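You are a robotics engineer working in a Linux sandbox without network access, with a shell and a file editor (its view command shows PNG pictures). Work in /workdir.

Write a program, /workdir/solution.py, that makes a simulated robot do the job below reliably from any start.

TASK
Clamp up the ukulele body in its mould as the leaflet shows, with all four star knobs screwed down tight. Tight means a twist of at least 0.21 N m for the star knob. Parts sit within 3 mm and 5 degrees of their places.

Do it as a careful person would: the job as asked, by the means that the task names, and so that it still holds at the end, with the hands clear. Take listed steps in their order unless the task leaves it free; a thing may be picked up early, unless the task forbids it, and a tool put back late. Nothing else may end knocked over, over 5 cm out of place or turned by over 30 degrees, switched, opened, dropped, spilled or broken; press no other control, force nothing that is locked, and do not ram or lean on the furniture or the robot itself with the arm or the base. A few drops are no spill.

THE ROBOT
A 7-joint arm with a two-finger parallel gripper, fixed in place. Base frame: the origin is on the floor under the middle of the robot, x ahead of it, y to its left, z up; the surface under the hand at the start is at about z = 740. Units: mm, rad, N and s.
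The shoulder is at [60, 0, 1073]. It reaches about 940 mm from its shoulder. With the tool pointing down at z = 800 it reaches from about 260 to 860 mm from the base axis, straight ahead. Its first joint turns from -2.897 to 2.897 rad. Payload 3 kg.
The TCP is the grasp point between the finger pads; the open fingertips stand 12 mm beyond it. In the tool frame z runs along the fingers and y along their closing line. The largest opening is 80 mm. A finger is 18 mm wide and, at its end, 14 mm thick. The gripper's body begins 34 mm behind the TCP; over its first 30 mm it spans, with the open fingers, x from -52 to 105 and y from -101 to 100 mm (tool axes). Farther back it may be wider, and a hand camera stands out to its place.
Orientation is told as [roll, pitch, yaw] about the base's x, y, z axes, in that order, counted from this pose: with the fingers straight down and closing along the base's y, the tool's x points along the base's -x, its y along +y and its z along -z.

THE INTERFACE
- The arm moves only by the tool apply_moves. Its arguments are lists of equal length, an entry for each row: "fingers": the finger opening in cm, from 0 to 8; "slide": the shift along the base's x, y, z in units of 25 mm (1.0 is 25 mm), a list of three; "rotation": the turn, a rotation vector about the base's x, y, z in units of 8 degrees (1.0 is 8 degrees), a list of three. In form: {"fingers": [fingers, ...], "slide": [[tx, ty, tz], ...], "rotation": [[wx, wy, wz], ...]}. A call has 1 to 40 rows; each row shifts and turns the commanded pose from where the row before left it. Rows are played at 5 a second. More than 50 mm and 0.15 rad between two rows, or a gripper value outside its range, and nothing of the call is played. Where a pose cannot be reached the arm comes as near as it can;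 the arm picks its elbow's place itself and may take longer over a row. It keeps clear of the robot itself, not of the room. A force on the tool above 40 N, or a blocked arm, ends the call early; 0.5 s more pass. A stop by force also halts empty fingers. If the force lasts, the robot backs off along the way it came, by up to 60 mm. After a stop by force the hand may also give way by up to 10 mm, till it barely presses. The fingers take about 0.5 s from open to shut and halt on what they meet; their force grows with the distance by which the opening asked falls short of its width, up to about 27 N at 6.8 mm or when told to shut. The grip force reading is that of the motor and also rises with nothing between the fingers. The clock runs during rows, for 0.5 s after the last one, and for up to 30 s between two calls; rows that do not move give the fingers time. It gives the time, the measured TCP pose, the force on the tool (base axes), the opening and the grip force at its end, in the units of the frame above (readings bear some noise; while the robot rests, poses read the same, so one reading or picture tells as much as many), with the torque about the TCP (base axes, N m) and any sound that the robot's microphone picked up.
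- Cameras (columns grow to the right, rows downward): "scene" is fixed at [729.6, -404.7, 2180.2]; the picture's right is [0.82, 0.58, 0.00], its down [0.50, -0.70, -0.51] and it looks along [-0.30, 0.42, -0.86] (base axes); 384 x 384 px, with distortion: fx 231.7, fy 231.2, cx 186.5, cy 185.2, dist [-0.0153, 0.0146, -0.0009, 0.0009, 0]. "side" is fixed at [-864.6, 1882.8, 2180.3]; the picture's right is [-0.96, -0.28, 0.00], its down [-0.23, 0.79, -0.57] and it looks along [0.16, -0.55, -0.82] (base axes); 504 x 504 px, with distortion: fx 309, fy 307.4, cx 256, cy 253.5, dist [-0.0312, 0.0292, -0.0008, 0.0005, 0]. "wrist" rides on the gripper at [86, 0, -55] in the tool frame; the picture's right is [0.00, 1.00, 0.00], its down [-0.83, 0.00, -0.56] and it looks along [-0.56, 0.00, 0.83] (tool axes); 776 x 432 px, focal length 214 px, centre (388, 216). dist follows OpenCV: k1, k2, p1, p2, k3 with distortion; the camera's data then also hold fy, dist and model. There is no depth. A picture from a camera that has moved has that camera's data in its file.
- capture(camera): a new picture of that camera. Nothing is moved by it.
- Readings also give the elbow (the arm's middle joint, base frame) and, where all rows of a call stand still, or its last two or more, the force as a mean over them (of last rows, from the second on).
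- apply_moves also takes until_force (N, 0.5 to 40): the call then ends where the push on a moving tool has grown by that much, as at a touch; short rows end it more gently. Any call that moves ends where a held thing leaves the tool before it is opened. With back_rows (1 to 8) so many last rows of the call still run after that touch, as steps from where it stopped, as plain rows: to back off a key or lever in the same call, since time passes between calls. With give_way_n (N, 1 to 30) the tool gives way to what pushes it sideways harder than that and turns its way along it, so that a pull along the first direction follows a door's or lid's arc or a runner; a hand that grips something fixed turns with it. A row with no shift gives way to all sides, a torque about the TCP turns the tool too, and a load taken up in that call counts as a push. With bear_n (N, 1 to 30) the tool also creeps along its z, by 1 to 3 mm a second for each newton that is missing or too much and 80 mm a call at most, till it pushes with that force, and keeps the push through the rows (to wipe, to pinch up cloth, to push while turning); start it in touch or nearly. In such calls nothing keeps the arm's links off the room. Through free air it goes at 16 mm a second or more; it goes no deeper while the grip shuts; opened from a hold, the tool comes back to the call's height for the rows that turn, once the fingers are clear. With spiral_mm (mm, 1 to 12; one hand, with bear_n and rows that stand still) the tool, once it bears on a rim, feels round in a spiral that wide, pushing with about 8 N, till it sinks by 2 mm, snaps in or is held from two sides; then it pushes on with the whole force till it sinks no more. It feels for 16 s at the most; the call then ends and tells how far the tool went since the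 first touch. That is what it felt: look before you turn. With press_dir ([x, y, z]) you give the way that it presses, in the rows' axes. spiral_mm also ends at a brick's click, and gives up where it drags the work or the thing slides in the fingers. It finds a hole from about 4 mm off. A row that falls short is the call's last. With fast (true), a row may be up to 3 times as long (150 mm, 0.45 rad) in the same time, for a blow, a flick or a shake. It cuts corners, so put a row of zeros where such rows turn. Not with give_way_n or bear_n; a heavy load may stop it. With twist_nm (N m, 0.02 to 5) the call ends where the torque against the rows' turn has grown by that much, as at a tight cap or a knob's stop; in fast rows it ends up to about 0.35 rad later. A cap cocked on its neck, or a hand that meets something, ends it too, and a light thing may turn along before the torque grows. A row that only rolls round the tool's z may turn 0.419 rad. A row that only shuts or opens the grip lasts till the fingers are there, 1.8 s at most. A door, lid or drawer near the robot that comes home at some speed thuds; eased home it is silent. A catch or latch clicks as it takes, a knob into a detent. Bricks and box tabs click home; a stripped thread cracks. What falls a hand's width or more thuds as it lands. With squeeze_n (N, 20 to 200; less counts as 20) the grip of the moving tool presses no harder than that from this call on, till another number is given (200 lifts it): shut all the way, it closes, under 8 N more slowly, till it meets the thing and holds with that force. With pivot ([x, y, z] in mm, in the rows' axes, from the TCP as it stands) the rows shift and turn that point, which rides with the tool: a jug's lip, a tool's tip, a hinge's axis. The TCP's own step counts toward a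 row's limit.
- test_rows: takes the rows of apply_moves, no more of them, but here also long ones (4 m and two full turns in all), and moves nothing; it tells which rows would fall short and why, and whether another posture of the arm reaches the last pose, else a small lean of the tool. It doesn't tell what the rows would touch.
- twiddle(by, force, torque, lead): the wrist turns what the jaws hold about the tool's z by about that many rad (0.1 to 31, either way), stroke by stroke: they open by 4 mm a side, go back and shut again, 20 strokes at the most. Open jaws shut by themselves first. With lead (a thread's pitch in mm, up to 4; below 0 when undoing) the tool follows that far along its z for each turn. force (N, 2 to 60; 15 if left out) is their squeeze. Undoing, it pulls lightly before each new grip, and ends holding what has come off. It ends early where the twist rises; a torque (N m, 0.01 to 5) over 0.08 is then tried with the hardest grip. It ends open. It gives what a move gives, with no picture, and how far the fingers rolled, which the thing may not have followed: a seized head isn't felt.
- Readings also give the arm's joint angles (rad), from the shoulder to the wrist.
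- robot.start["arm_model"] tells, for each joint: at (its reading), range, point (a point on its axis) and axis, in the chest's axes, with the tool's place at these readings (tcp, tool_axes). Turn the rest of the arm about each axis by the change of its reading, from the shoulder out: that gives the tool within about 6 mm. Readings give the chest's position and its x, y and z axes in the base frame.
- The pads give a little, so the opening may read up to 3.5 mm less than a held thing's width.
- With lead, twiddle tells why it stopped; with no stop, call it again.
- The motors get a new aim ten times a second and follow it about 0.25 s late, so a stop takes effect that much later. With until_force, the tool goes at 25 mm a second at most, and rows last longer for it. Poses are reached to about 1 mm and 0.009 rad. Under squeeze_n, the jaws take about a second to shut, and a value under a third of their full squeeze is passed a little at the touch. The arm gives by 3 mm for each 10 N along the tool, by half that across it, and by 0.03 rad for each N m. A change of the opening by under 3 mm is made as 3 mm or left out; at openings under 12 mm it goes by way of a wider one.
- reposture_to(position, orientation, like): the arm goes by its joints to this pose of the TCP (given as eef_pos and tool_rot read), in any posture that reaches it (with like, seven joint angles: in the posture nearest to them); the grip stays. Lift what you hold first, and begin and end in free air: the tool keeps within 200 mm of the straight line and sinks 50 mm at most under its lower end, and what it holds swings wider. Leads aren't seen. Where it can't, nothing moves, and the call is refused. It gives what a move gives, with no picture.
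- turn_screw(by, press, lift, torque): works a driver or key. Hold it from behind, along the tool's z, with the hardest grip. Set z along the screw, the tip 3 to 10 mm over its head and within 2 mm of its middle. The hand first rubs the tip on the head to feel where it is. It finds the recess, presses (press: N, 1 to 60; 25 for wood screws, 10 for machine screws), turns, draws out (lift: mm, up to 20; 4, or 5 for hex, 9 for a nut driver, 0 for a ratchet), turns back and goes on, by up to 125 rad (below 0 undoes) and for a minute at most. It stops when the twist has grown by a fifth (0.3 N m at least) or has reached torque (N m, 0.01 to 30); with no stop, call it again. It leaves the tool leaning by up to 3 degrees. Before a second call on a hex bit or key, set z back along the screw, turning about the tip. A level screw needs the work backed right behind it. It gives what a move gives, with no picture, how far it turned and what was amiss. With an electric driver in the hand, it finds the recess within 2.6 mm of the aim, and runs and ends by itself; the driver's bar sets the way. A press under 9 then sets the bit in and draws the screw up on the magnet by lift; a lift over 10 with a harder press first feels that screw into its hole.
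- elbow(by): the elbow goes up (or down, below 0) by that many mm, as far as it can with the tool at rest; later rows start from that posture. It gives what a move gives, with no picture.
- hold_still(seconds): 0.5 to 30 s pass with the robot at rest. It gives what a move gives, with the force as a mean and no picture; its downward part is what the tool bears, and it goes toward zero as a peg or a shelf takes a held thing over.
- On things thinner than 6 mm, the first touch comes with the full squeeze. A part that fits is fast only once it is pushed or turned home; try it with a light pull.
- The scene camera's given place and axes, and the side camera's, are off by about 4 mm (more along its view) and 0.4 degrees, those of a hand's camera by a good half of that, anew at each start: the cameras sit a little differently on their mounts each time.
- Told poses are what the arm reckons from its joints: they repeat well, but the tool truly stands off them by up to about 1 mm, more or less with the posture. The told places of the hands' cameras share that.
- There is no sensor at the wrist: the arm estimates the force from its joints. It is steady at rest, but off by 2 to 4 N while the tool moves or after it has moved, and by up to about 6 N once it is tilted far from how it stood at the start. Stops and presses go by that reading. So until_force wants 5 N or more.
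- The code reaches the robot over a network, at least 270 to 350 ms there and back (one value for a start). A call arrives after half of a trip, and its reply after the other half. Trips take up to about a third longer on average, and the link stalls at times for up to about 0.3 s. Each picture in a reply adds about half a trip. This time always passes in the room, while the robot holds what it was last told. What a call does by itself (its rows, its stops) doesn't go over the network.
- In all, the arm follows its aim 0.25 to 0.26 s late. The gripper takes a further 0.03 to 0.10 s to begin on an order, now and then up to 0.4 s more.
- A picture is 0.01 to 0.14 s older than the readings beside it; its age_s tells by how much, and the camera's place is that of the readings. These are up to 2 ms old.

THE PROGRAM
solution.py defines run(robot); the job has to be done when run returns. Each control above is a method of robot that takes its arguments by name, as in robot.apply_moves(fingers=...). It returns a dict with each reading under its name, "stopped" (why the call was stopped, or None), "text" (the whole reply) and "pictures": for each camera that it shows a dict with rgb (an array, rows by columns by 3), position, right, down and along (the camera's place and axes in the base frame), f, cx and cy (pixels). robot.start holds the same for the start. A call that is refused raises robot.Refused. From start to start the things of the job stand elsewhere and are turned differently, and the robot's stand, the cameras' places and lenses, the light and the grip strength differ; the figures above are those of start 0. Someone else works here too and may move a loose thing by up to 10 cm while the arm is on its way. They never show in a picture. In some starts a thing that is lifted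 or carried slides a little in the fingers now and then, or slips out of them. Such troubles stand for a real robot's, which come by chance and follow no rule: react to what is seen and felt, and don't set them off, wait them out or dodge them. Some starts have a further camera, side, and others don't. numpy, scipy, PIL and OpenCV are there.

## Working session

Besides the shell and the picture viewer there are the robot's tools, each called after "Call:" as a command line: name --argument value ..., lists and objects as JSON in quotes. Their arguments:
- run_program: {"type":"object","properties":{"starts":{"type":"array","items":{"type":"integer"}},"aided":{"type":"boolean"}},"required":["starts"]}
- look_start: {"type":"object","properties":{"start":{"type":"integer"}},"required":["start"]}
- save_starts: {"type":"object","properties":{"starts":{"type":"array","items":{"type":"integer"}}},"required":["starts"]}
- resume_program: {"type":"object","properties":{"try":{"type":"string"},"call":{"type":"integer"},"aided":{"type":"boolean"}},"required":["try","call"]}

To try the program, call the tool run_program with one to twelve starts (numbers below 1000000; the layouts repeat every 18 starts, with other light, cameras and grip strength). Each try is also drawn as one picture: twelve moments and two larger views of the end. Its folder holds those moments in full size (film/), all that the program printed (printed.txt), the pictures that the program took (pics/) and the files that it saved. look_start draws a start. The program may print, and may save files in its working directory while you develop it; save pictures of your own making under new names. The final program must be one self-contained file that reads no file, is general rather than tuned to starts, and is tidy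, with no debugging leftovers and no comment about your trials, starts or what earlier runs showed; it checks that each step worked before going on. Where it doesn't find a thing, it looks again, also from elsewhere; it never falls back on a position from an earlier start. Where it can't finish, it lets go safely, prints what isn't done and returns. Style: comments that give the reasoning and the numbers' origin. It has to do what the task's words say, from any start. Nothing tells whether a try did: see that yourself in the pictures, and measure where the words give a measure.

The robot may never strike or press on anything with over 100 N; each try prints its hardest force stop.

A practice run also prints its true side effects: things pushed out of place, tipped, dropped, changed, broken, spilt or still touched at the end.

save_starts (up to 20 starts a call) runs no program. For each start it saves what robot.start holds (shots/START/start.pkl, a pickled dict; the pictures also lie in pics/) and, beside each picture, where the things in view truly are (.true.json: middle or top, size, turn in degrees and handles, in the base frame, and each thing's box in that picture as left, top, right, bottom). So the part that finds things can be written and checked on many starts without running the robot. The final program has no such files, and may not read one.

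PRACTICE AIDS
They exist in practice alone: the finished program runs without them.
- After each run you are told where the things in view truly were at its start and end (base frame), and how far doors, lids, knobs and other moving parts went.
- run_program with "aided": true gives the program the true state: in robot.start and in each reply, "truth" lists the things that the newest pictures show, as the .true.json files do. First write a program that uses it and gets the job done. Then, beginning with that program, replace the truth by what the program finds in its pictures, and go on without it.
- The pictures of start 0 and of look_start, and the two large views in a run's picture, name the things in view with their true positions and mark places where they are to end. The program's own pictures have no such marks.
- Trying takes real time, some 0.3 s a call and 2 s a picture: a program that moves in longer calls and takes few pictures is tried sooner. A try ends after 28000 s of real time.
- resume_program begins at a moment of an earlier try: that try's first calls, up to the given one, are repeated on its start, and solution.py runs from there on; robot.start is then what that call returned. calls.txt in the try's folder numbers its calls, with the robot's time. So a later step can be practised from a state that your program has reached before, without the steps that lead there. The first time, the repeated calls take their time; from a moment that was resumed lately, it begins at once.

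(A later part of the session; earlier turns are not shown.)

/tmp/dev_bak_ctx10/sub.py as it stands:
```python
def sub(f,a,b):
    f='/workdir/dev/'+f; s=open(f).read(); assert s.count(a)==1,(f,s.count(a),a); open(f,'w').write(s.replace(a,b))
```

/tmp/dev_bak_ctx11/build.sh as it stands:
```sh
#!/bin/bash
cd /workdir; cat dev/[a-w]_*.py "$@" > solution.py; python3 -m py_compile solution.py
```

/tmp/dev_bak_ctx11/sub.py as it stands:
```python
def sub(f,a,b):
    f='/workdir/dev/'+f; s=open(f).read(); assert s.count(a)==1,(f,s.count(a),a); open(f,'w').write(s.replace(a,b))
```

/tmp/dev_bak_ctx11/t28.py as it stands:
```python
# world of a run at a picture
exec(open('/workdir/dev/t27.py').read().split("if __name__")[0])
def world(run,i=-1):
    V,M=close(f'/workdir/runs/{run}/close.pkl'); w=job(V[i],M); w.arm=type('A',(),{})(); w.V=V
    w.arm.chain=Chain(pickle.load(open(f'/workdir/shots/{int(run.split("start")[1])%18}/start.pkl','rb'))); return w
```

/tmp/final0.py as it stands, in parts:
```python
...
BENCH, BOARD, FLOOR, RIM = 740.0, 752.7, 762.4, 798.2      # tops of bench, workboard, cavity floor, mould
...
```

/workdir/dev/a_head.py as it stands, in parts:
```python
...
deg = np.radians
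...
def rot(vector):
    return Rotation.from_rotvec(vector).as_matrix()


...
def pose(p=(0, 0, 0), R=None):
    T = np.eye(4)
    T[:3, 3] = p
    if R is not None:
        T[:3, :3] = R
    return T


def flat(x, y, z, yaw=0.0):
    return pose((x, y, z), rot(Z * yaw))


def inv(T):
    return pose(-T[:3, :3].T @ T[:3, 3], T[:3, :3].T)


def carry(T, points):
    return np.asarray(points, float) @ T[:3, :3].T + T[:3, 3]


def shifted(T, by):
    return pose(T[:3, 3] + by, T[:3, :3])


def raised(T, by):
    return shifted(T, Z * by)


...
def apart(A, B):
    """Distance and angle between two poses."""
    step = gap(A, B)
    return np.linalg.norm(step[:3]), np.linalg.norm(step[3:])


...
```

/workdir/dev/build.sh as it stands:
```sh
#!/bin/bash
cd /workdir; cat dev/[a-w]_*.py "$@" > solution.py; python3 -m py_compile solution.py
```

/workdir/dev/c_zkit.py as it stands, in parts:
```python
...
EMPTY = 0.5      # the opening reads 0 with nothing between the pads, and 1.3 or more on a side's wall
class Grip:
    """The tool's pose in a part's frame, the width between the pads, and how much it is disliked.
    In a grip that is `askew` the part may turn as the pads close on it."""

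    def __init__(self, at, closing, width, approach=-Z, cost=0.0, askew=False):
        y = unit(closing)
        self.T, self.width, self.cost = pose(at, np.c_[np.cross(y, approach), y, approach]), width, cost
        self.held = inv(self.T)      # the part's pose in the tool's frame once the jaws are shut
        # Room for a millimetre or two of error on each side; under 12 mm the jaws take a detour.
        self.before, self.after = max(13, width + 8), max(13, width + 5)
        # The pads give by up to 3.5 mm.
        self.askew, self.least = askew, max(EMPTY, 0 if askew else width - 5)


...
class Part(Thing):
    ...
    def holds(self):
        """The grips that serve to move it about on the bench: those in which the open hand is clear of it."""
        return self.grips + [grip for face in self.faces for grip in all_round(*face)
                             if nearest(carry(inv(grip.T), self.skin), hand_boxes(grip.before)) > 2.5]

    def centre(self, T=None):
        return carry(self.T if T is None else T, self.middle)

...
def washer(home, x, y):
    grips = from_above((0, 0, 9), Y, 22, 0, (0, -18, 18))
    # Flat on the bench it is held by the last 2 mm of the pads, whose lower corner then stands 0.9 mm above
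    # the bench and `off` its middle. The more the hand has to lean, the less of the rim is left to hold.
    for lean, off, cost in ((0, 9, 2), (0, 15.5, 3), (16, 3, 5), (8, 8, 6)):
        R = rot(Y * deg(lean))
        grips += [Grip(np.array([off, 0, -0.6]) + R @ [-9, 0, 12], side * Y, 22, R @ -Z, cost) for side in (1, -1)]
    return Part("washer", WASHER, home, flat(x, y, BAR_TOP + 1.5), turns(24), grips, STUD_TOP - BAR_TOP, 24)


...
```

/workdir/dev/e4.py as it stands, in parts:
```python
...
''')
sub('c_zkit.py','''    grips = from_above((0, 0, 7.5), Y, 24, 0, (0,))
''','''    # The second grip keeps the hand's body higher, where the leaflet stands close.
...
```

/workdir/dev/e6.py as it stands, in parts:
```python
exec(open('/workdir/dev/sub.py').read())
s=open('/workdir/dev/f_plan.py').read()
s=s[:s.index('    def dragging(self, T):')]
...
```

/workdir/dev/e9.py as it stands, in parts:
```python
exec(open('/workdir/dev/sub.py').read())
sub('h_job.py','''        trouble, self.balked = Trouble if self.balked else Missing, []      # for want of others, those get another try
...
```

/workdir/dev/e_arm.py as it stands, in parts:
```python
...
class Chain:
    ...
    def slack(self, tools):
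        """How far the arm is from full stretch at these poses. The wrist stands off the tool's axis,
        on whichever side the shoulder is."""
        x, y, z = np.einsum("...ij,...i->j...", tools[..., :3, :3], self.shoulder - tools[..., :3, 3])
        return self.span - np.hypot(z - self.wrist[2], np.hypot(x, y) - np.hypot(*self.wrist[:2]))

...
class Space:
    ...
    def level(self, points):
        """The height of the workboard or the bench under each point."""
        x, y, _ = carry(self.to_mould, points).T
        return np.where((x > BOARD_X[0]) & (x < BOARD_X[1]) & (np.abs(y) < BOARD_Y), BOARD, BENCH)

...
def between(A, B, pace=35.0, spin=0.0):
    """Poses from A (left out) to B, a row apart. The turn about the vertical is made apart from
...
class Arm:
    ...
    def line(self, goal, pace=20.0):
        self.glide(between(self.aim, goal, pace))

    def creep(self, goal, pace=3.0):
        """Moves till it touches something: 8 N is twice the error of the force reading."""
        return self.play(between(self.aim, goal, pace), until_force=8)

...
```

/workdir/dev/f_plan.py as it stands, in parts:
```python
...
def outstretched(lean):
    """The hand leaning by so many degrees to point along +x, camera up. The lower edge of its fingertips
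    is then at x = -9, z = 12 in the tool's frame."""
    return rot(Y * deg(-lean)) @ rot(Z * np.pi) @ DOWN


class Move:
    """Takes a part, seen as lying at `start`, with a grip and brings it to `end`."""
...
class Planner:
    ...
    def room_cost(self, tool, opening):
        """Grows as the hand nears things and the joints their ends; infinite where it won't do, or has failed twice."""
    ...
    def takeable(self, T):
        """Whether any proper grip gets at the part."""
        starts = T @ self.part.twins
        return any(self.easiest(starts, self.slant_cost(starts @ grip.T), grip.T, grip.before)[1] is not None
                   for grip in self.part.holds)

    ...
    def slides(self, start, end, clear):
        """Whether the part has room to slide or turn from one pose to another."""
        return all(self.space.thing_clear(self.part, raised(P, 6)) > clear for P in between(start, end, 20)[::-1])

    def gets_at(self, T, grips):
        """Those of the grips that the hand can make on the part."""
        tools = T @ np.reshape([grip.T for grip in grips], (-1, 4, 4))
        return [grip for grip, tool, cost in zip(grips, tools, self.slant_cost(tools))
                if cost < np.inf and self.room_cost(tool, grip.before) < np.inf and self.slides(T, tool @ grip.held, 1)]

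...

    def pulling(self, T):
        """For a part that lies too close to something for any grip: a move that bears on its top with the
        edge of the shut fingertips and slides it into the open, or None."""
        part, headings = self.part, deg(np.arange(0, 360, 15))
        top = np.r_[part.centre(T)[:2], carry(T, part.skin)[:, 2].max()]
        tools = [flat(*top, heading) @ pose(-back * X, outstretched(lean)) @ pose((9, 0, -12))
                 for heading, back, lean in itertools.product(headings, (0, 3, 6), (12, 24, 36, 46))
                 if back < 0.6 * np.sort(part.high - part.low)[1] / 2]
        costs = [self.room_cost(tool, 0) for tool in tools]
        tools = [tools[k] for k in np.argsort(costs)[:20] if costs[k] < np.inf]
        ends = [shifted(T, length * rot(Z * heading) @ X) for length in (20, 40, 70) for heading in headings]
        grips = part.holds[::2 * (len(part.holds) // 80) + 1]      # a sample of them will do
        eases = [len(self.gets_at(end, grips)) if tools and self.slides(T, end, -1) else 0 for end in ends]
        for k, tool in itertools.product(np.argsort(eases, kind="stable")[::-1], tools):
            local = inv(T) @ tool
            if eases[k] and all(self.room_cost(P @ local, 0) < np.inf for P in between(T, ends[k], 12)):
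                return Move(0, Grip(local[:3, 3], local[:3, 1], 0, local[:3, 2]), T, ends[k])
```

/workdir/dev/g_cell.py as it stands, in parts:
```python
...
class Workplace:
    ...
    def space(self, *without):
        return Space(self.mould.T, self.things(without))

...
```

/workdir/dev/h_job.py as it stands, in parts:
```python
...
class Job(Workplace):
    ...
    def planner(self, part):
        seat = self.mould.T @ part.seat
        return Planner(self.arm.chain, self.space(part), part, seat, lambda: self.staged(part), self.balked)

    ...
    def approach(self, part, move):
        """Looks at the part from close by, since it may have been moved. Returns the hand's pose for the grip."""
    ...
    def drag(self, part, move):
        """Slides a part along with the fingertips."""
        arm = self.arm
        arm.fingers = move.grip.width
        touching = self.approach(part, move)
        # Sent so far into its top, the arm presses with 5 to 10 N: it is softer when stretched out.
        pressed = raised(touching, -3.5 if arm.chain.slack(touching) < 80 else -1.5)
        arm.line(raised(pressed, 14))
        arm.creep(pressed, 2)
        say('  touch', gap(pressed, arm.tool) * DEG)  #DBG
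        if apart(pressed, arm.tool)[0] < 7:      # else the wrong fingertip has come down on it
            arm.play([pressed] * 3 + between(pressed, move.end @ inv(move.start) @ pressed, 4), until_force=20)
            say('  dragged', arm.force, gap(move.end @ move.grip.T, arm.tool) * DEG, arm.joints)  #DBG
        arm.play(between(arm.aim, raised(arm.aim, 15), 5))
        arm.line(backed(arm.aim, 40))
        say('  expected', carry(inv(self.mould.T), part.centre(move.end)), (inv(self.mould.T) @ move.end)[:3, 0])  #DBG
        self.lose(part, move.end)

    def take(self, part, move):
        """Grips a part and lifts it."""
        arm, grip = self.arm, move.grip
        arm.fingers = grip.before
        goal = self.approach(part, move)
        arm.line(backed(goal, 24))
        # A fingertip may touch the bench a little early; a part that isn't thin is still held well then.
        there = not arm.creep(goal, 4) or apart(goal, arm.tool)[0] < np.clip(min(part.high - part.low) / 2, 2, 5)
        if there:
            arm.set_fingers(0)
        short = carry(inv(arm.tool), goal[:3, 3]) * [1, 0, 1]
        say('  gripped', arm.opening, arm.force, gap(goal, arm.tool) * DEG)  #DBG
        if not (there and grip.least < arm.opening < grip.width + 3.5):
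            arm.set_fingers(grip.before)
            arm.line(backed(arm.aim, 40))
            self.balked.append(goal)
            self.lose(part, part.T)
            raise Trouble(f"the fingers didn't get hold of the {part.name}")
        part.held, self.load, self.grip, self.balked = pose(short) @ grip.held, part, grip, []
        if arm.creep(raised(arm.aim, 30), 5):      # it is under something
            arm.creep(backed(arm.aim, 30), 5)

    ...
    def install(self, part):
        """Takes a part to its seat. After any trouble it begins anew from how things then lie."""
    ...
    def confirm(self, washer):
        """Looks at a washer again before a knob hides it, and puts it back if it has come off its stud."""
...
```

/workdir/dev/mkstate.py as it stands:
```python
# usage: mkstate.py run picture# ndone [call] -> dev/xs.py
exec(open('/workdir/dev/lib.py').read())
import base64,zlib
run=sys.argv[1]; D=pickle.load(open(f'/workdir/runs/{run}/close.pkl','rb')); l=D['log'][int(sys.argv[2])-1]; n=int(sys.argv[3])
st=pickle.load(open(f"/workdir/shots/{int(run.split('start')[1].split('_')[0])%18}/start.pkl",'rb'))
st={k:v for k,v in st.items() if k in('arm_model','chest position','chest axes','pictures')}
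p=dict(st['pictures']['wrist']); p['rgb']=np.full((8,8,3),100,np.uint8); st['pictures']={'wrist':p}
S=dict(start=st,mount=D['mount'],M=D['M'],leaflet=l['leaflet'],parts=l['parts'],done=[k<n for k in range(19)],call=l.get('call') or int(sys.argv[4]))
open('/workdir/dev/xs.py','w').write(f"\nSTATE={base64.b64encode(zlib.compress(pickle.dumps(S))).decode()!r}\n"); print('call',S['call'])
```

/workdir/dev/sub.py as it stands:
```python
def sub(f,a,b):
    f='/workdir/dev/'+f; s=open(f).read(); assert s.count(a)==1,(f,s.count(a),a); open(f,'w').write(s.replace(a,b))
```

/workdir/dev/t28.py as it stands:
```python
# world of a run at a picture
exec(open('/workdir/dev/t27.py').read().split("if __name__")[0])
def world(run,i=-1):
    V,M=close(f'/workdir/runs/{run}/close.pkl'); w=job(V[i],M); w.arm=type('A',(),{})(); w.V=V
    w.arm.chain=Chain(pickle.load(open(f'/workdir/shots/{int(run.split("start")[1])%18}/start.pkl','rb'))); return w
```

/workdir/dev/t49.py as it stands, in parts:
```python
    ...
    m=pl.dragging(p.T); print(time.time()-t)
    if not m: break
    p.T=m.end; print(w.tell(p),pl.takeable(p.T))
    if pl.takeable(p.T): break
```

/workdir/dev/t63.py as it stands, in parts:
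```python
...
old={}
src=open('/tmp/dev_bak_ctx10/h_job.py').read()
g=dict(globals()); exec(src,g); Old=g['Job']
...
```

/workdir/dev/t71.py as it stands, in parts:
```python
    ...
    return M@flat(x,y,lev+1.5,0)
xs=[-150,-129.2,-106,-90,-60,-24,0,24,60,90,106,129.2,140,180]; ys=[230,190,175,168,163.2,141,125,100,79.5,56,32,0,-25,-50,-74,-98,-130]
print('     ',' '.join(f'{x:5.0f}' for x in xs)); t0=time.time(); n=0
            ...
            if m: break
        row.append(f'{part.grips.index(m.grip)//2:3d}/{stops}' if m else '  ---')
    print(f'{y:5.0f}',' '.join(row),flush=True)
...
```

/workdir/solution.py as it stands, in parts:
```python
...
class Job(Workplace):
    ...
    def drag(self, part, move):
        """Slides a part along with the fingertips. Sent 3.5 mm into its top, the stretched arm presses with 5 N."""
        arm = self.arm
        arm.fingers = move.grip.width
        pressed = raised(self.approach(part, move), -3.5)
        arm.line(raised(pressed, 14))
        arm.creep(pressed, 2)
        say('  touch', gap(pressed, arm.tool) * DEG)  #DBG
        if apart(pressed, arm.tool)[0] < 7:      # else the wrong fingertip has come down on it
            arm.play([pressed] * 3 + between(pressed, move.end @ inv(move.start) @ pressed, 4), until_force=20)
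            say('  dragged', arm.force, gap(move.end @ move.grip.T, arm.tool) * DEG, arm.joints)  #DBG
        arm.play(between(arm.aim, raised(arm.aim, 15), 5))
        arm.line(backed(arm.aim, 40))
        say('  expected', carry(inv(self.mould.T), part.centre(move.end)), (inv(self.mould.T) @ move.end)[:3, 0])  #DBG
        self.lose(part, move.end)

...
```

```bash
cd /workdir; cat > /tmp/p3.py <<'EOF'
s=open('/workdir/dev/f_plan.py').read(); k=s.index('    def pulling')
s=s[:k]+'''    def pulling(self, T):
        """For a part that lies too close to something for any grip: a move that bears on its top with the
        edge of the shut fingertips and slides it into the open, or None."""
        part, headings = self.part, deg(np.arange(0, 360, 15))
        top, foot = (np.r_[part.centre(T)[:2], end(carry(T, part.skin)[:, 2])] for end in (max, min))
        tools = [flat(*top, heading) @ pose(-back * X, outstretched(lean)) @ pose((9, 0, -12))
                 for heading, back, lean in itertools.product(headings, (0, 3, 6), (12, 24, 36, 46))
                 if back < 0.3 * np.median(part.high - part.low)]
        costs = [self.room_cost(tool, 0) for tool in tools]
        tools = [inv(T) @ tools[k] for k in np.argsort(costs)[:20] if costs[k] < np.inf]
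        grips = part.holds[::2 * (len(part.holds) // 80) + 1]      # a sample of them will do

        def ease(way):
            """How many grips get at it afterwards. It may go off the workboard, but not off anything higher."""
            borne = foot[2] < BOARD + 2 or cdist(np.linspace(foot, foot + way, 9), self.space.cloud).min(1).max() < 6
            return len(self.gets_at(shifted(T, way), grips)) if borne and self.slides(T, shifted(T, way), 0.1) else 0

        ways = [length * rot(Z * heading) @ X for length in (20, 40, 70) for heading in headings if tools]
        ways = sorted([(ease(way), way) for way in ways], key=lambda found: -found[0])
        for (count, way), tool in itertools.product(ways, tools):
            if count and all(self.room_cost(P @ tool, 0) < np.inf for P in between(T, shifted(T, way), 12)):
                return Move(0, Grip(tool[:3, 3], tool[:3, 1], 0, tool[:3, 2]), T, shifted(T, way))


'''
open('/workdir/dev/f_plan.py','w').write(s)
s=open('/workdir/dev/t71.py').read()
s=s.replace("""        row.append(f'{part.grips.index(m.grip)//2:3d}/{stops}' if m else '  ---')""","""        if not m:
            m=P.pulling(part.T)
            if m:
                d=(inv(M)@m.end)[:2,3]-[x,y]; row.append(f'{np.linalg.norm(d)/10:.0f}p{np.degrees(np.arctan2(d[1],d[0]))%360:03.0f}'); continue
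        row.append(f'{part.grips.index(m.grip)//2:3d}/{stops}' if m else '  ---')""")
s=s.replace("ys=[230,190,175,","ys=[175,").replace("-60,-24,0,24,60,","-60,0,24,")
open('/workdir/dev/t71.py','w').write(s)
EOF
python3 /tmp/p3.py; (python3 dev/t71.py 045_start132 144 14 1 > /tmp/o1 2>&1 &) ; timeout 560 python3 dev/t71.py 045_start126 111 14 1; sleep 5; cat /tmp/o1
```

```text
       -150  -129  -106   -90   -60     0    24    90   106   129   140   180
  175   6/0   5/0   5/0   5/0   5/0   5/0   5/0   5/0   5/0   5/0   5/0   5/0
  168   4/1   5/0   5/0   6/0   6/0   5/0   5/0   5/0   5/0   5/0   5/0   5/0
  163   6/0   5/0   6/0 7p150   6/0 7p060 7p030   6/0   6/0   5/0   5/0   5/0
  141   6/0   5/0   5/0   5/0   5/0     .   4/1   5/0   5/0   5/0   5/0   5/0
  125   6/0 7p105   5/0   5/0   5/0     .     .   5/0   5/0 4p360   5/0   5/0
  100 7p105   ---   5/0   4/1   5/0   5/0   5/0   6/0   5/0 4p030 4p030   3/1
   80   ---   --- 7p060     .   5/0   5/0   5/0     . 7p120   ---     .     .
   56   ---   ---     .     .   2/0   2/0   2/0     .     .   ---     .     .
   32   ---   --- 4p285     .   5/0   5/0   5/0     .   4/1 7p315 4p300   3/1
    0   ---   ---   5/0   5/0     .   5/0   5/0   5/0   5/0 4p360   5/0   5/0
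  -25   ---   ---   5/0   5/0     .     .   5/0   5/0   5/0 4p015 2p015   5/0
  -50   ---   --- 4p060 4p090     .     .   5/0   6/0   5/0   ---   ---   ---
  -74   ---   ---     .   2/0   2/0   2/0   2/0     .     .   ---     .     .
  -98   --- 7p240   5/0 7p315     .   5/0   5/0   4/1   5/0   --- 4p300   4/1
 -130   ---   ---   5/0   5/0   5/0     . 4p345   5/0   5/0 2p360   5/0   5/0
2.2138665486005396
       -150  -129  -106   -90   -60     0    24    90   106   129   140   180
  175   3/0   3/0   3/0   4/0   4/0   5/0   5/0   4/0   3/0   3/0   3/0   3/0
  168   4/0   3/0   3/0   6/0   6/0   5/0   5/0   5/0   4/0   3/0   3/0   3/0
  163   4/0   3/0   4/0 7p165   6/0 7p060 7p030   6/0   6/0   3/0   3/0   3/0
  141   6/0   4/0   5/0   3/0   3/0     .   4/0   5/0   3/0   4/0   3/0   3/0
  125   6/0 7p120   3/0   3/0   3/0     .     .   3/0   3/0 2p060   4/0   3/0
  100 7p120 7p150   3/0   4/0   3/0   5/0   3/0   3/0   3/0   --- 2p075   3/0
   80 7p165 7p150 7p060     .   3/0   4/0   3/0     . 7p075   ---     .     .
   56   ---   ---     .     .   0/0   0/0   1/0     .     .   ---     .     .
   32   ---   ---   4/0     .   3/0   4/0   4/0     .   4/0 2p330 4p300   3/0
    0   ---   ---   3/0   3/0     .   3/0   3/0   3/0   3/0 2p330   5/0   3/0
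  -25   6/0   ---   3/0   3/0     .     .   3/0   3/0   3/0 2p015 2p015   3/0
  -50   ---   ---   5/0   4/0     .     .   5/0   4/0   4/0   ---   ---   ---
  -74 7p150   ---     .   0/0   1/0   0/0   1/0     .     .   ---     .     .
  -98 7p135   ---   4/0   4/0     .   3/0   4/0   4/0   4/0   ---   ---   4/0
 -130 4p180   ---   3/0   3/0   3/0     . 4p345   3/0   3/0 7p270   3/0   3/0
1.7802552522397508
```

```bash
cd /workdir; cat > /tmp/p4.py <<'EOF'
exec(open('/workdir/dev/sub.py').read())
sub('f_plan.py','''            """How many grips get at it afterwards. It may go off the workboard, but not off anything higher."""
            borne = foot[2] < BOARD + 2 or cdist(np.linspace(foot, foot + way, 9), self.space.cloud).min(1).max() < 6
            return len(self.gets_at(shifted(T, way), grips)) if borne and self.slides(T, shifted(T, way), 0.1) else 0
''','''            """How many grips get at it afterwards, the shorter the way the better. It may go off the
            workboard's edge, but not off anything higher."""
            track, end = np.linspace(foot, foot + way, 9), shifted(T, way)
            if foot[2] > BOARD + 2 and cdist(track, self.space.cloud).min(1).max() > 6 or not self.slides(T, end, 0.1):
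                return 0
            return len(self.gets_at(raised(end, -np.ptp(self.space.level(track))), grips)) / (60 + np.linalg.norm(way))
''')
sub('f_plan.py','''        for (count, way), tool in itertools.product(ways, tools):
            if count and all(''','''        for (rating, way), tool in itertools.product(ways, tools):
            if rating and all(''')
EOF
python3 /tmp/p4.py
cat > dev/t72.py <<'EOF'
# other parts lying against the mould's wall
exec(open('/workdir/dev/t28.py').read())
def say(*a): pass
run,pic=sys.argv[1],int(sys.argv[2]); w=world(run,pic); M=w.mould.T; w.load=None
for k,poses in ((14,[(-90,163.2,754.2,0),(0,163.2,754.2,0)]),(5,[(0,-156,757.7,0),(122,0,757.7,90),(-122,-20,757.7,90)]),(6,[(20,-156,757.7,0),(122,100,757.7,90)]),(4,[(0,-162,764.7,0),(128,0,764.7,90)]),(9,[(0,165,760.7,0),(130.3,0,760.7,90)]),(16,[(0,167,762.2,0),(133,20,762.2,0),(-133,20,762.2,0)])):
    part=w.parts[k]
    for j,p in enumerate(w.parts):
        if j<k: p.T=M@p.seat
        elif p.home is not None: p.T=M@p.home
        else: p.T=None
        p.done=j<k
    for x,y,z,a in poses:
        part.T=M@flat(x,y,z,deg(a)); t=time.time(); P=w.planner(part); how=None
        tk=P.takeable(part.T)
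        for name,f in [(f's{s}',functools.partial(P.way,stops=s)) for s in range(3*tk)]+[('any',P.anyhow),('drag',P.dragging),('pull',P.pulling)]:
            m=f(part.T)
            if m: how=name; break
        print(part.name,x,y,how,m and (inv(M)@m.end)[:3,3],f'{time.time()-t:.0f}s',flush=True)
EOF
python3 dev/t72.py 045_start142 84
```

```text
washer -90 163.2 s0 [-103.   -74.   832.4] 2s
washer 0 163.2 pull [ 35.02 223.81 754.2 ] 4s
long brace 0 -156 None None 14s
long brace 122 0 None None 15s
long brace -122 -20 None None 14s
short brace 20 -156 None None 13s
short brace 122 100 None None 13s
waist spreader 0 -162 pull [ -35.02 -222.61  764.7 ] 40s
waist spreader 128 0 None None 45s
clamp bar 0 165 None None 26s
clamp bar 130.3 0 None None 30s
star knob 0 167 s1 [  20.29 -300.13  762.2 ] 5s
star knob 133 20 s0 [-103.    56.   843.4] 2s
star knob -133 20 any [  20.31 -299.97  762.2 ] 16s
```

```bash
cd /workdir; cat > /tmp/p5.py <<'EOF'
exec(open('/workdir/dev/sub.py').read())
sub('f_plan.py','''        tools = [flat(*top, heading) @ pose(-back * X, outstretched(lean)) @ pose((9, 0, -12))
                 for heading, back, lean in itertools.product(headings, (0, 3, 6), (12, 24, 36, 46))
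                 if back < 0.3 * np.median(part.high - part.low)]
''','''        half, tools = np.min((part.high - part.low)[np.abs(T[2, :3]) < 0.7]) / 2, []
        for heading, back, lean in itertools.product(headings, (0, 3, 6, 15), (0, 6, 12, 24, 36, 46)):
            # Where the edge hangs behind the part, the face of the fingertips bears instead, if it is nearly level.
            under = max(0, back - half) * np.tan(deg(lean))
            if under < 1.3 and (lean < 12 or back < 0.6 * half):
                tools.append(flat(*top, heading) @ pose((-back, 0, -under), outstretched(lean)) @ pose((9, 0, -12)))
''')
sub('f_plan.py','''        edge of the shut fingertips and''','''        lower edge of the shut fingertips and''')
EOF
python3 /tmp/p5.py; python3 dev/t72.py 045_start142 84
```

```text
washer -90 163.2 s0 [-103.   -74.   832.4] 2s
washer 0 163.2 pull [ 35.02 223.81 754.2 ] 5s
long brace 0 -156 None None 12s
long brace 122 0 None None 14s
long brace -122 -20 None None 12s
short brace 20 -156 pull [  38.09 -223.62  757.7 ] 14s
short brace 122 100 None None 13s
waist spreader 0 -162 pull [ -35.02 -222.61  764.7 ] 37s
waist spreader 128 0 None None 47s
clamp bar 0 165 None None 30s
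clamp bar 130.3 0 None None 32s
star knob 0 167 s1 [  20.29 -300.13  762.2 ] 5s
star knob 133 20 s0 [-103.    56.   843.4] 2s
star knob -133 20 any [  20.31 -299.97  762.2 ] 14s
```

```bash
cd /workdir; cat > /tmp/p6.py <<'EOF'
exec(open('/workdir/dev/sub.py').read())
sub('f_plan.py','''        grips = part.holds[::2 * (len(part.holds) // 80) + 1]      # a sample of them will do
''','''        grips = part.grips + part.holds[len(part.grips)::41]      # a sample of the many will do
''')
sub('f_plan.py','''for length in (20, 40, 70) for heading''','''for length in (20, 40, 70, 110) for heading''')
EOF
python3 /tmp/p6.py; python3 dev/t72.py 045_start142 84
```

```text
washer -90 163.2 s0 [-103.   -74.   832.4] 2s
washer 0 163.2 pull [ 28.51 269.44 754.2 ] 5s
long brace 0 -156 None None 13s
long brace 122 0 None None 16s
long brace -122 -20 None None 15s
short brace 20 -156 pull [  97.75 -233.81  757.7 ] 17s
short brace 122 100 None None 15s
waist spreader 0 -162 pull [  95.24 -217.03  764.7 ] 40s
waist spreader 128 0 None None 44s
clamp bar 0 165 pull [ 95.28 219.97 760.7 ] 30s
clamp bar 130.3 0 None None 32s
star knob 0 167 s1 [  20.29 -300.13  762.2 ] 5s
star knob 133 20 s0 [-103.    56.   843.4] 2s
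star knob -133 20 any [  20.31 -299.97  762.2 ] 14s
```

```bash
cd /workdir; python3 dev/mkstate.py 045_start132 148 15; cat > dev/x12.py <<'EOF'

def main(w):
    for p in w.parts[:15]: w.install(p)
    for p in w.parts[11:15]: w.confirm(p)
EOF
dev/build.sh dev/x4.py dev/xs.py dev/x12.py
```

```text
call 676
```

Call:
resume_program --try "045_start132" --call 676

```text
start 132: the program ran to its end; ended at 2145 s after 285 calls; force stops 0; side effects: none; picture: runs/047_start132/film.png
truly, at the start (base frame, mm): bent side middle [671.0, 145.0, 778.0], turned -135.0 degrees; bent side middle [590.0, 226.0, 778.0], turned -135.0 degrees; neck block middle [716.0, 423.0, 778.0], turned 55.0 degrees; tail block middle [826.0, 341.0, 765.0], turned -140.0 degrees; waist spreader middle [773.0, 332.0, 765.0], turned 29.0 degrees; medium brace middle [837.0, 189.0, 766.0], turned -45.0 degrees; short brace middle [778.0, 247.0, 766.0], turned 45.0 degrees; long brace middle [709.0, 62.0, 766.0], turned -45.0 degrees; soundboard middle [263.0, 600.0, 768.0], turned 45.0 degrees; clamp bar middle [541.0, 499.0, 787.0], turned 45.0 degrees; clamp bar middle [578.0, 535.0, 787.0], turned 45.0 degrees; thick washer middle [119.0, 617.0, 764.0], turned -45.0 degrees; thick washer middle [168.0, 666.0, 764.0], turned -45.0 degrees; thick washer middle [218.0, 716.0, 764.0], turned -45.0 degrees; thick washer middle [267.0, 765.0, 764.0], turned -45.0 degrees; star knob middle [40.0, 674.0, 749.0], turned -159.0 degrees
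truly, at the end (base frame, mm): bent side middle [460.0, 418.0, 787.0], turned -45.0 degrees; bent side middle [400.0, 358.0, 787.0], turned -45.0 degrees; neck block middle [501.0, 317.0, 787.0], turned 136.0 degrees; tail block middle [356.0, 461.0, 787.0], turned -44.0 degrees; waist spreader middle [449.0, 369.0, 774.0], turned -45.0 degrees; medium brace middle [487.0, 331.0, 806.0], turned -45.0 degrees; short brace middle [437.0, 382.0, 806.0], turned -45.0 degrees; long brace middle [391.0, 426.0, 806.0], turned -45.0 degrees; soundboard middle [430.0, 387.0, 813.0], turned -45.0 degrees; clamp bar middle [391.0, 428.0, 822.0], turned -44.0 degrees; clamp bar middle [483.0, 336.0, 822.0], turned -45.0 degrees; thick washer middle [496.0, 515.0, 754.0], turned -126.0 degrees; thick washer middle [555.0, 408.0, 832.0], turned -97.0 degrees; thick washer middle [410.0, 263.0, 832.0], turned -130.0 degrees; star knob middle [158.0, 726.0, 762.0], turned -45.0 degrees; star knob middle [354.0, 757.0, 762.0], turned -32.0 degrees

                             ~~~~~~~~~^^^
  File "solution.py", line 2081, in confirm
    self.install(washer)
    ~~~~~~~~~~~~^^^^^^^^
  File "solution.py", line 2069, in install
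    raise Stuck(f"the {part.name} can't be got into its seat")
<run_path>.Stuck: the washer can't be got into its seat
```

```bash
cd /workdir; cut -c1-170 runs/047_start132/log.txt
```

```text
[1 c679 629s]   refit washer [1.38 0.52 0.02 0.   0.   0.  ] 0.18
[2 c682 631s]   refit washer [ 1.13  0.55  0.05 -0.01 -0.    0.  ] 0.18
[3 c685 635s]   refit washer [2.32 1.62 0.04 0.   0.   0.  ] 0.18
[3 c685 635s] hunt washer 0 [102.88  55.99 798.2 ]
[6 c694 646s] guesses [('wash', 0.96), ('wash', 0.38), ('wash', 0.32), ('wash', 0.32), ('wash', 0.32), ('wash', 0.25), ('wash', 0.08)]
[6 c694 646s] found washer 0.96 at [ 85.2  51.8 832.4] up [-0.  0.  1.] x [ 0.67 -0.74 -0.  ]
[6 c694 647s] plan washer stops 0 cost 9.5 grip [ 0.   0.  11.4] [0. 1. 0.] tilt [0. 0.]
[7 c697 651s]   refit washer [ 0.18 -0.85  0.6   0.03  0.01  0.01] 0.92
[7 c700 655s]   gripped 0.0 [ 0.5  0.9 -0.3] [-0.14 -0.12  0.7  -0.14 -0.03  0.04]
[7 c702 658s] TROUBLE the fingers didn't get hold of the washer 29.9 [ 84.96  50.6  883.9 ] ] | joints allow a turn about the tool's z of: [3.491, -3.316] | chest positio
[7 c702 658s] hunt washer 0 [ 84.81  50.92 798.2 ]
[10 c711 669s] guesses [('wash', 0.96), ('wash', 0.96), ('wash', 0.84), ('wash', 0.43), ('wash', 0.38), ('wash', 0.3), ('wash', 0.21)]
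[10 c711 669s] found washer 0.96 at [ 83.3  53.  832.4] up [0. 0. 1.] x [0.54 0.84 0.  ]
[10 c711 670s] plan washer stops 0 cost 9.5 grip [ 0.   0.  11.4] [0. 1. 0.] tilt [0. 0.]
[11 c714 675s]   refit washer [ 0.12 -0.4   0.48  0.04 -0.   -0.22] 0.92
[11 c717 679s]    SOUND heard: thud
[11 c717 679s]   gripped 0.0 [-0.4  0.   4.7] [-0.39  0.67  0.72  0.3  -0.22 -0.1 ]
[11 c719 682s] TROUBLE the fingers didn't get hold of the washer 29.9 [ 82.97  52.86 884.3 ] ] | joints allow a turn about the tool's z of: [3.491, -3.316] | chest positi
[11 c719 682s] hunt washer 0 [ 83.08  52.65 798.2 ]
[14 c728 693s] guesses [('wash', 0.94), ('wash', 0.45), ('wash', 0.39), ('wash', 0.33), ('wash', 0.27), ('wash', 0.27), ('wash', 0.2)]
[14 c728 693s] found washer 0.94 at [100.3  25.7 799.7] up [-0.  0.  1.] x [ 0.72 -0.69 -0.  ]
[14 c728 695s] plan washer stops 0 cost 10.56 grip [ 6.5  0.  11.4] [-0. -1. -0.] tilt [0. 0.]
[15 c731 699s]   refit washer [ 0.19 -0.31  0.4   0.01  0.04  0.01] 0.92
[15 c734 702s]   gripped 19.4 [0.9 2.3 2.8] [ 0.09 -0.23 -0.4   0.2   0.33  0.1 ]
[15 c736 706s]    STOP apply_moves stopped in row 5: the held thing left the tool; the commanded pose is now the measured one [471.4, 497.0, 867.8] [0.8, 0.5, 0.4]
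[15 c736 706s] TROUBLE a part slipped from the fingers 0.0 [106.03  48.94 867.8 ] hest axes: [[1.0, 0.0001, 0.0], [-0.0001, 1.0, 0.0], [0.0, 0.0, 1.0]] | stopped in row 5
[15 c736 706s] hunt washer 0 [102.62  54.81 798.2 ]
[18 c745 717s] guesses [('wash', 0.96), ('wash', 0.37), ('wash', 0.35), ('wash', 0.33), ('wash', 0.3), ('wash', 0.27), ('wash', 0.18)]
[18 c745 717s] found washer 0.96 at [ 85.6  51.9 832.4] up [-0.  0.  1.] x [ 0.7  -0.71 -0.  ]
[18 c745 718s] plan washer stops 0 cost 9.5 grip [ 0.   0.  11.4] [0. 1. 0.] tilt [0. 0.]
[19 c748 722s]   refit washer [-0.07 -0.77  0.57  0.03  0.01  0.1 ] 0.92
[19 c751 726s]   gripped 0.0 [-0.3  0.1  2.4] [-0.34  0.2   0.73 -0.2  -0.06  0.05]
[19 c753 731s] TROUBLE the fingers didn't get hold of the washer 29.9 [ 84.67  51.31 883.6 ] ] | joints allow a turn about the tool's z of: [3.491, -3.316] | chest positi
[19 c753 731s] hunt washer 0 [ 85.01  51.25 798.2 ]
[22 c762 742s] guesses [('wash', 0.92), ('wash', 0.39), ('wash', 0.34), ('wash', 0.3), ('wash', 0.3), ('wash', 0.28), ('wash', 0.26)]
[22 c762 742s] found washer 0.92 at [ 92.6  47.8 832.4] up [-0.  0.  1.] x [ 0.7  -0.72 -0.  ]
[22 c762 743s] plan washer stops 0 cost 9.5 grip [ 0.   0.  11.4] [0. 1. 0.] tilt [0. 0.]
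[23 c765 746s]   refit washer [ 0.38 -0.82  0.71  0.04  0.01 -0.1 ] 0.92
[23 c768 750s]   gripped 0.0 [ 1.2 -0.8  1.9] [ 0.49 -0.33  0.59  0.03  0.18  0.03]
[23 c770 754s] TROUBLE the fingers didn't get hold of the washer 29.9 [ 92.32  46.37 884.7 ] ] | joints allow a turn about the tool's z of: [3.491, -3.316] | chest positi
[23 c770 754s] hunt washer 0 [ 92.37  46.78 798.2 ]
[26 c779 764s] guesses [('wash', 0.93), ('wash', 0.42), ('wash', 0.36), ('wash', 0.35), ('wash', 0.32), ('wash', 0.28), ('wash', 0.19)]
[26 c779 764s] found washer 0.93 at [ 93.4  26.5 799.7] up [-0. -0.  1.] x [ 0.71 -0.71 -0.  ]
[26 c779 774s] ends []
[26 c779 777s] plan washer stops pulling cost 0 grip [ 7.69 -4.49 13.5 ] [-0.5  -0.87 -0.  ] tilt [0. 0.]
[27 c782 784s]   refit washer [ 0.39 -0.56  0.66  0.01  0.04 -0.14] 0.92
[27 c784 786s]   touch [ 0.48  0.42  0.44 -0.11  0.01 -0.26]
[27 c785 787s]   dragged [-1.8  0.1  0.9] [ 0.78 -0.36 -0.1  -0.1   0.06 -0.4 ] [ 0.57  0.68  0.25  1.82 -0.24  0.68 -1.65]
[27 c787 789s]   expected [107.57  12.34 799.7 ] [ 0.71 -0.71 -0.  ]
[27 c787 789s] hunt washer 0 [107.57  12.34 798.2 ]
[30 c796 801s] guesses [('wash', 0.96), ('wash', 0.43), ('wash', 0.41), ('wash', 0.35), ('wash', 0.33), ('wash', 0.25), ('wash', 0.25)]
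[30 c796 801s] found washer 0.96 at [ 93.7  25.7 799.7] up [-0.  0.  1.] x [ 0.74 -0.67 -0.  ]
[30 c796 811s] ends []
[30 c796 814s] plan washer stops pulling cost 0 grip [ 4.94 -3.24 13.5 ] [-0.54 -0.84 -0.  ] tilt [0. 0.]
[31 c799 822s]   refit washer [-0.02 -0.28  0.73  0.02  0.04 -0.03] 0.92
[31 c801 825s]   touch [ 0.31 -0.87  0.28  0.31 -0.03  0.03]
[31 c802 831s]   dragged [-1.6 -0.6  0.8] [-0.   -0.75 -0.6   0.33  0.01 -0.  ] [ 0.57  0.67  0.26  1.83 -0.25  0.67 -1.65]
[31 c804 832s]   expected [107.91  11.57 799.7 ] [ 0.74 -0.67 -0.  ]
[31 c804 832s] hunt washer 0 [107.91  11.57 798.2 ]
[34 c813 843s] guesses [('wash', 0.96), ('wash', 0.4), ('wash', 0.39), ('wash', 0.37), ('wash', 0.36), ('wash', 0.3), ('wash', 0.08)]
[34 c813 843s] found washer 0.96 at [ 96.2  23.4 799.7] up [-0.  0.  1.] x [ 0.71 -0.71 -0.  ]
[34 c813 845s] plan washer stops 0 cost 10.56 grip [ 6.5  0.  11.4] [-0. -1. -0.] tilt [0. 0.]
[35 c816 850s]   refit washer [ 0.21 -0.16  0.59 -0.    0.05 -0.12] 0.92
[35 c819 853s]   gripped 0.0 [-0.3  0.7  1.7] [ 0.2  -0.03  0.92  0.09 -0.19 -0.13]
[35 c821 856s] TROUBLE the fingers didn't get hold of the washer 29.9 [ 99.58  17.53 851.7 ] ] | joints allow a turn about the tool's z of: [4.712, -2.094] | chest positi
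[35 c821 856s] hunt washer 0 [ 96.29  23.15 798.2 ]
[38 c830 869s] guesses [('wash', 0.96), ('wash', 0.96), ('wash', 0.42), ('wash', 0.34), ('wash', 0.31), ('wash', 0.29), ('wash', 0.24)]
[38 c830 869s] found washer 0.96 at [100.1  25.1 799.7] up [-0.  0.  1.] x [ 0.71 -0.7  -0.  ]
[38 c830 870s] plan washer stops 0 cost 10.56 grip [ 6.5  0.  11.4] [-0. -1. -0.] tilt [0. 0.]
[39 c833 875s]   refit washer [-0.03 -0.16  0.45  0.01  0.04  0.08] 0.92
[39 c836 879s]   gripped 0.0 [-0.4  1.6  3.1] [-0.57 -0.14  0.96 -0.01 -0.04 -0.04]
[39 c838 885s] TROUBLE the fingers didn't get hold of the washer 29.9 [103.4   19.24 851.1 ] ] | joints allow a turn about the tool's z of: [4.712, -2.094] | chest positi
[39 c838 885s] hunt washer 0 [ 99.95  25.06 798.2 ]
[42 c847 895s] guesses [('wash', 0.87), ('wash', 0.87), ('wash', 0.39), ('wash', 0.36), ('wash', 0.36), ('wash', 0.26), ('wash', 0.25)]
[42 c847 895s] found washer 0.87 at [107.9  27.9 799.7] up [-0. -0.  1.] x [ 0.71 -0.71 -0.  ]
[42 c847 897s] plan washer stops 0 cost 10.54 grip [ 6.5  0.  11.4] [-0. -1. -0.] tilt [0. 0.]
[43 c850 902s]   refit washer [-0.08  0.08  0.22  0.01  0.02  0.14] 0.92
[43 c853 905s]   gripped 0.0 [-0.9  1.7  1.9] [ 0.17 -0.45  1.38  0.15  0.02  0.08]
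[43 c855 907s] TROUBLE the fingers didn't get hold of the washer 29.9 [109.68  22.15 852.1 ] ] | joints allow a turn about the tool's z of: [4.363, -2.443] | chest positi
[43 c855 907s] hunt washer 0 [107.94  28.05 798.2 ]
[46 c864 919s] guesses [('wash', 0.85), ('wash', 0.84), ('wash', 0.84), ('wash', 0.38), ('wash', 0.35), ('wash', 0.33), ('wash', 0.21)]
[46 c864 919s] found washer 0.85 at [108.   28.  799.7] up [-0.  0.  1.] x [ 0.7  -0.71 -0.  ]
[46 c864 920s] plan washer stops 0 cost 10.54 grip [ 6.5  0.  11.4] [-0. -1. -0.] tilt [0. 0.]
[47 c867 924s]   refit washer [ 0.03 -0.32  0.33  0.01  0.03 -0.14] 0.92
[47 c870 927s]   gripped 0.0 [-1.   0.2  2.5] [ 0.71 -0.4   1.08  0.11  0.17 -0.07]
[47 c872 930s] TROUBLE the fingers didn't get hold of the washer 29.9 [109.47  20.8  851.5 ] ] | joints allow a turn about the tool's z of: [4.363, -2.443] | chest positi
[47 c872 930s] hunt washer 0 [107.81  27.78 798.2 ]
[50 c881 941s] guesses [('wash', 0.96), ('wash', 0.96), ('wash', 0.96), ('wash', 0.91), ('wash', 0.32), ('wash', 0.29), ('wash', 0.29)]
[50 c881 941s] found washer 0.96 at [104.8  27.8 799.7] up [-0. -0.  1.] x [ 0.3  -0.95 -0.  ]
[50 c881 942s] plan washer stops 0 cost 10.56 grip [ 6.5  0.  11.4] [-0. -1. -0.] tilt [0. 0.]
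[51 c884 946s]   refit washer [-0.1  -0.11  0.58  0.    0.04 -0.19] 0.92
[51 c887 950s]   gripped 0.0 [-1.5  0.4  3.7] [ 0.    0.42  0.92 -0.02 -0.1   0.02]
[51 c889 953s] TROUBLE the fingers didn't get hold of the washer 29.9 [107.84  22.71 851.3 ] ] | joints allow a turn about the tool's z of: [4.712, -2.094] | chest positi
[51 c889 953s] hunt washer 0 [104.61  27.78 798.2 ]
[54 c898 963s] guesses [('wash', 0.92), ('wash', 0.38), ('wash', 0.36), ('wash', 0.32), ('wash', 0.32), ('wash', 0.31), ('wash', 0.2)]
[54 c898 963s] found washer 0.92 at [135.9  44.2 754.2] up [-0.  0.  1.] x [ 0.72 -0.7  -0.  ]
[54 c898 964s] ends []
[54 c898 965s] TROUBLE can't get a grip on the washer 80.0 [ 98.77  35.7  920.5 ] 5, 1.738, 0.241, 1.045, 0.733] | elbow: [204.1, 173.0, 1310.0] | chest position: [-0.1, 
[54 c898 965s] hunt washer 0 [135.9   44.16 798.2 ]
[57 c907 976s] guesses [('wash', 0.95), ('wash', 0.95), ('wash', 0.95), ('wash', 0.28), ('wash', 0.27), ('wash', 0.19), ('wash', 0.18)]
[57 c907 976s] found washer 0.95 at [135.7  44.  754.2] up [-0.  0.  1.] x [ 0.72 -0.69 -0.  ]
[57 c907 977s] ends []
[57 c907 978s] TROUBLE can't get a grip on the washer 80.0 [128.02  48.62 920.8 ] 8, 1.543, 0.147, 1.157, 0.506] | elbow: [222.0, 190.1, 1282.9] | chest position: [-0.1, 
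[57 c907 978s] hunt washer 0 [135.71  44.03 798.2 ]
[60 c916 990s] guesses [('wash', 0.95), ('wash', 0.95), ('wash', 0.33), ('wash', 0.33), ('wash', 0.29), ('wash', 0.26), ('wash', 0.17)]
[60 c916 990s] found washer 0.95 at [135.6  44.  754.2] up [-0.  0.  1.] x [ 0.76 -0.65 -0.  ]
[60 c916 991s] ends []
[60 c916 992s] TROUBLE can't get a grip on the washer 80.0 [126.47  46.36 920.  ] 21, 1.525, 0.077, 1.183, 0.25] | elbow: [223.1, 192.1, 1280.9] | chest position: [-0.1, 
[60 c916 992s] hunt washer 0 [135.62  43.99 798.2 ]
[63 c925 1001s] guesses [('wash', 0.95), ('wash', 0.95), ('wash', 0.87), ('wash', 0.31), ('wash', 0.28), ('wash', 0.25), ('wash', 0.18)]
[63 c925 1001s] found washer 0.95 at [135.9  44.3 755.4] up [-0.09  0.02  1.  ] x [ 0.69 -0.72 -0.09]
[63 c925 1002s] ends []
[63 c925 1003s] TROUBLE can't get a grip on the washer 80.0 [128.73  50.46 920.3 ] 08, 1.581, 0.22, 1.108, 0.757] | elbow: [217.0, 190.0, 1288.2] | chest position: [-0.1,
[63 c925 1003s] hunt washer 0 [135.88  44.25 798.2 ]
[66 c934 1014s] guesses [('wash', 0.95), ('wash', 0.95), ('wash', 0.95), ('wash', 0.89), ('wash', 0.27), ('wash', 0.21), ('wash', 0.18)]
[66 c934 1014s] found washer 0.95 at [135.9  44.3 754.2] up [-0.  0.  1.] x [ 0.69 -0.72 -0.  ]
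[66 c934 1015s] ends []
[66 c934 1016s] TROUBLE can't get a grip on the washer 80.0 [127.31  49.19 920.6 ] 6, 1.545, 0.134, 1.157, 0.511] | elbow: [223.0, 189.0, 1284.0] | chest position: [-0.1,
[66 c934 1016s] hunt washer 0 [135.95  44.32 798.2 ]
[69 c943 1027s] guesses [('wash', 0.94), ('wash', 0.92), ('wash', 0.92), ('wash', 0.5), ('wash', 0.28), ('wash', 0.28), ('wash', 0.23)]
[69 c943 1027s] found washer 0.92 at [135.9  44.  754.2] up [-0.  0.  1.] x [ 0.74 -0.68 -0.  ]
[69 c943 1028s] ends []
[69 c943 1029s] TROUBLE can't get a grip on the washer 80.0 [126.97  46.57 920.3 ] 9, 1.522, 0.045, 1.185, 0.271] | elbow: [225.9, 189.1, 1281.0] | chest position: [-0.1,
[69 c943 1029s] hunt washer 0 [135.88  44.02 798.2 ]
[72 c952 1040s] guesses [('wash', 0.95), ('wash', 0.95), ('wash', 0.92), ('wash', 0.31), ('wash', 0.3), ('wash', 0.22), ('wash', 0.17)]
[72 c952 1040s] found washer 0.95 at [135.9  44.1 754.2] up [-0.  0.  1.] x [ 0.72 -0.69 -0.  ]
[72 c952 1040s] ends []
[72 c952 1042s] TROUBLE can't get a grip on the washer 80.0 [128.94  50.96 921.  ] 2, 1.583, 0.216, 1.103, 0.764] | elbow: [217.0, 189.1, 1287.8] | chest position: [-0.1,
[72 c952 1042s] hunt washer 0 [135.88  44.06 798.2 ]
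[75 c961 1052s] guesses [('wash', 0.95), ('wash', 0.95), ('wash', 0.95), ('wash', 0.35), ('wash', 0.27), ('wash', 0.2), ('wash', 0.15)]
[75 c961 1052s] found washer 0.95 at [135.8  44.1 754.2] up [-0.  0.  1.] x [ 0.72 -0.69 -0.  ]
[75 c961 1053s] ends []
[75 c961 1054s] TROUBLE can't get a grip on the washer 80.0 [128.24  47.56 920.7 ] 12, 1.55, 0.126, 1.147, 0.515] | elbow: [224.2, 188.2, 1284.1] | chest position: [-0.1,
[75 c961 1054s] Traceback (most recent call last):
  File "solution.py", line 2256, in run
    try: main(w)
         ~~~~^^^
  File "solution.py", line 2265, in main
    for p in w.parts[11:15]: w.confirm(p)
                             ~~~~~~~~~^^^
  File "solution.py", line 2081, in confirm
    self.install(washer)
    ~~~~~~~~~~~~^^^^^^^^
  File "solution.py", line 2069, in install
    raise Stuck(f"the {part.name} can't be got into its seat")
<run_path>.Stuck: the washer can't be got into its seat
```

```bash
cd /workdir; cat > /tmp/p7.py <<'EOF'
exec(open('/workdir/dev/sub.py').read())
sub('h_job.py','''        touching = self.approach(part, move)
        # Sent so far into its top, the arm presses with 5 to 10 N: it is softer when stretched out.
        pressed = raised(touching, -3.5 if arm.chain.slack(touching) < 80 else -1.5)
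        arm.line(raised(pressed, 14))
        arm.creep(pressed, 2)
''','''        pressed = raised(self.approach(part, move), -3.5)
        arm.line(raised(pressed, 14))
        # Sent 3.5 mm into its top, the stretched arm presses with 5 N. Elsewhere 2 mm past the touch give more.
        if arm.creep(pressed, 2) and arm.chain.slack(pressed) > 80:
            pressed = raised(pressed, np.clip((arm.tool - pressed)[2, 3] - 2, 0, 2.5))
''')
sub('h_job.py','''        # A fingertip may touch the bench a little early; a part that isn't thin is still held well then.
        there = not arm.creep(goal, 4) or apart(goal, arm.tool)[0] < np.clip(min(part.high - part.low) / 2, 2, 5)
''','''        # Heights are good to a millimetre or so, which is too much for a washer that lies flat: there the
        # fingertips are sent on to graze the bench, and further still after a miss.
        deeper = 1.4 + 0.5 * min(len(self.balked), 2) if grip.grazes else 0
        # A fingertip may touch the bench a little early; a part that isn't thin is still held well then.
        there = (not arm.creep(raised(goal, -deeper), 4)
                 or apart(goal, arm.tool)[0] < np.clip(min(part.high - part.low) / 2, 2, 5))
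''')
sub('c_zkit.py','''    In a grip that is `askew` the part may turn as the pads close on it."""

    def __init__(self, at, closing, width, approach=-Z, cost=0.0, askew=False):
''','''    In a grip that is `askew` the part may turn as the pads close on it; one that `grazes` is for a thin part."""

    def __init__(self, at, closing, width, approach=-Z, cost=0.0, askew=False, grazes=False):
''')
sub('c_zkit.py','''        self.askew, self.least = askew, max(EMPTY, 0 if askew else width - 5)
''','''        self.askew, self.grazes, self.least = askew, grazes, max(EMPTY, 0 if askew else width - 5)
''')
sub('c_zkit.py','''        R = rot(Y * deg(lean))
        grips += [Grip(np.array([off, 0, -0.6]) + R @ [-9, 0, 12], side * Y, 22, R @ -Z, cost) for side in (1, -1)]
''','''        R = rot(Y * deg(lean))
        at = np.array([off, 0, -0.6]) + R @ [-9, 0, 12]
        grips += [Grip(at, side * Y, 22, R @ -Z, cost, grazes=True) for side in (1, -1)]
''')
EOF
python3 /tmp/p7.py; dev/build.sh dev/x4.py dev/xs.py dev/x12.py
```

```text
(no output)
```

Call:
resume_program --try "045_start132" --call 676

```text
start 132: the program ran to its end; ended at 1596 s after 46 calls; force stops 0; side effects: none; picture: runs/048_start132/film.png
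truly, at the start (base frame, mm): bent side middle [671.0, 145.0, 778.0], turned -135.0 degrees; bent side middle [590.0, 226.0, 778.0], turned -135.0 degrees; neck block middle [716.0, 423.0, 778.0], turned 55.0 degrees; tail block middle [826.0, 341.0, 765.0], turned -140.0 degrees; waist spreader middle [773.0, 332.0, 765.0], turned 29.0 degrees; medium brace middle [837.0, 189.0, 766.0], turned -45.0 degrees; short brace middle [778.0, 247.0, 766.0], turned 45.0 degrees; long brace middle [709.0, 62.0, 766.0], turned -45.0 degrees; soundboard middle [263.0, 600.0, 768.0], turned 45.0 degrees; clamp bar middle [541.0, 499.0, 787.0], turned 45.0 degrees; clamp bar middle [578.0, 535.0, 787.0], turned 45.0 degrees; thick washer middle [119.0, 617.0, 764.0], turned -45.0 degrees; thick washer middle [168.0, 666.0, 764.0], turned -45.0 degrees; thick washer middle [218.0, 716.0, 764.0], turned -45.0 degrees; thick washer middle [267.0, 765.0, 764.0], turned -45.0 degrees; star knob middle [40.0, 674.0, 749.0], turned -159.0 degrees
truly, at the end (base frame, mm): bent side middle [460.0, 418.0, 787.0], turned -45.0 degrees; bent side middle [400.0, 358.0, 787.0], turned -45.0 degrees; waist spreader middle [449.0, 369.0, 774.0], turned -45.0 degrees; soundboard middle [430.0, 387.0, 813.0], turned -45.0 degrees; clamp bar middle [391.0, 427.0, 822.0], turned -45.0 degrees; clamp bar middle [482.0, 336.0, 822.0], turned -45.0 degrees; thick washer middle [317.0, 355.0, 832.0], turned -128.0 degrees; thick washer middle [409.0, 262.0, 832.0], turned -130.0 degrees; star knob middle [158.0, 726.0, 762.0], turned -45.0 degrees; star knob middle [354.0, 757.0, 762.0], turned -32.0 degrees; body mould middle [430.0, 387.0, 800.0], turned -45.0 degrees; mould workboard middle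 [463.0, 421.0, 759.0], turned -45.0 degrees
```

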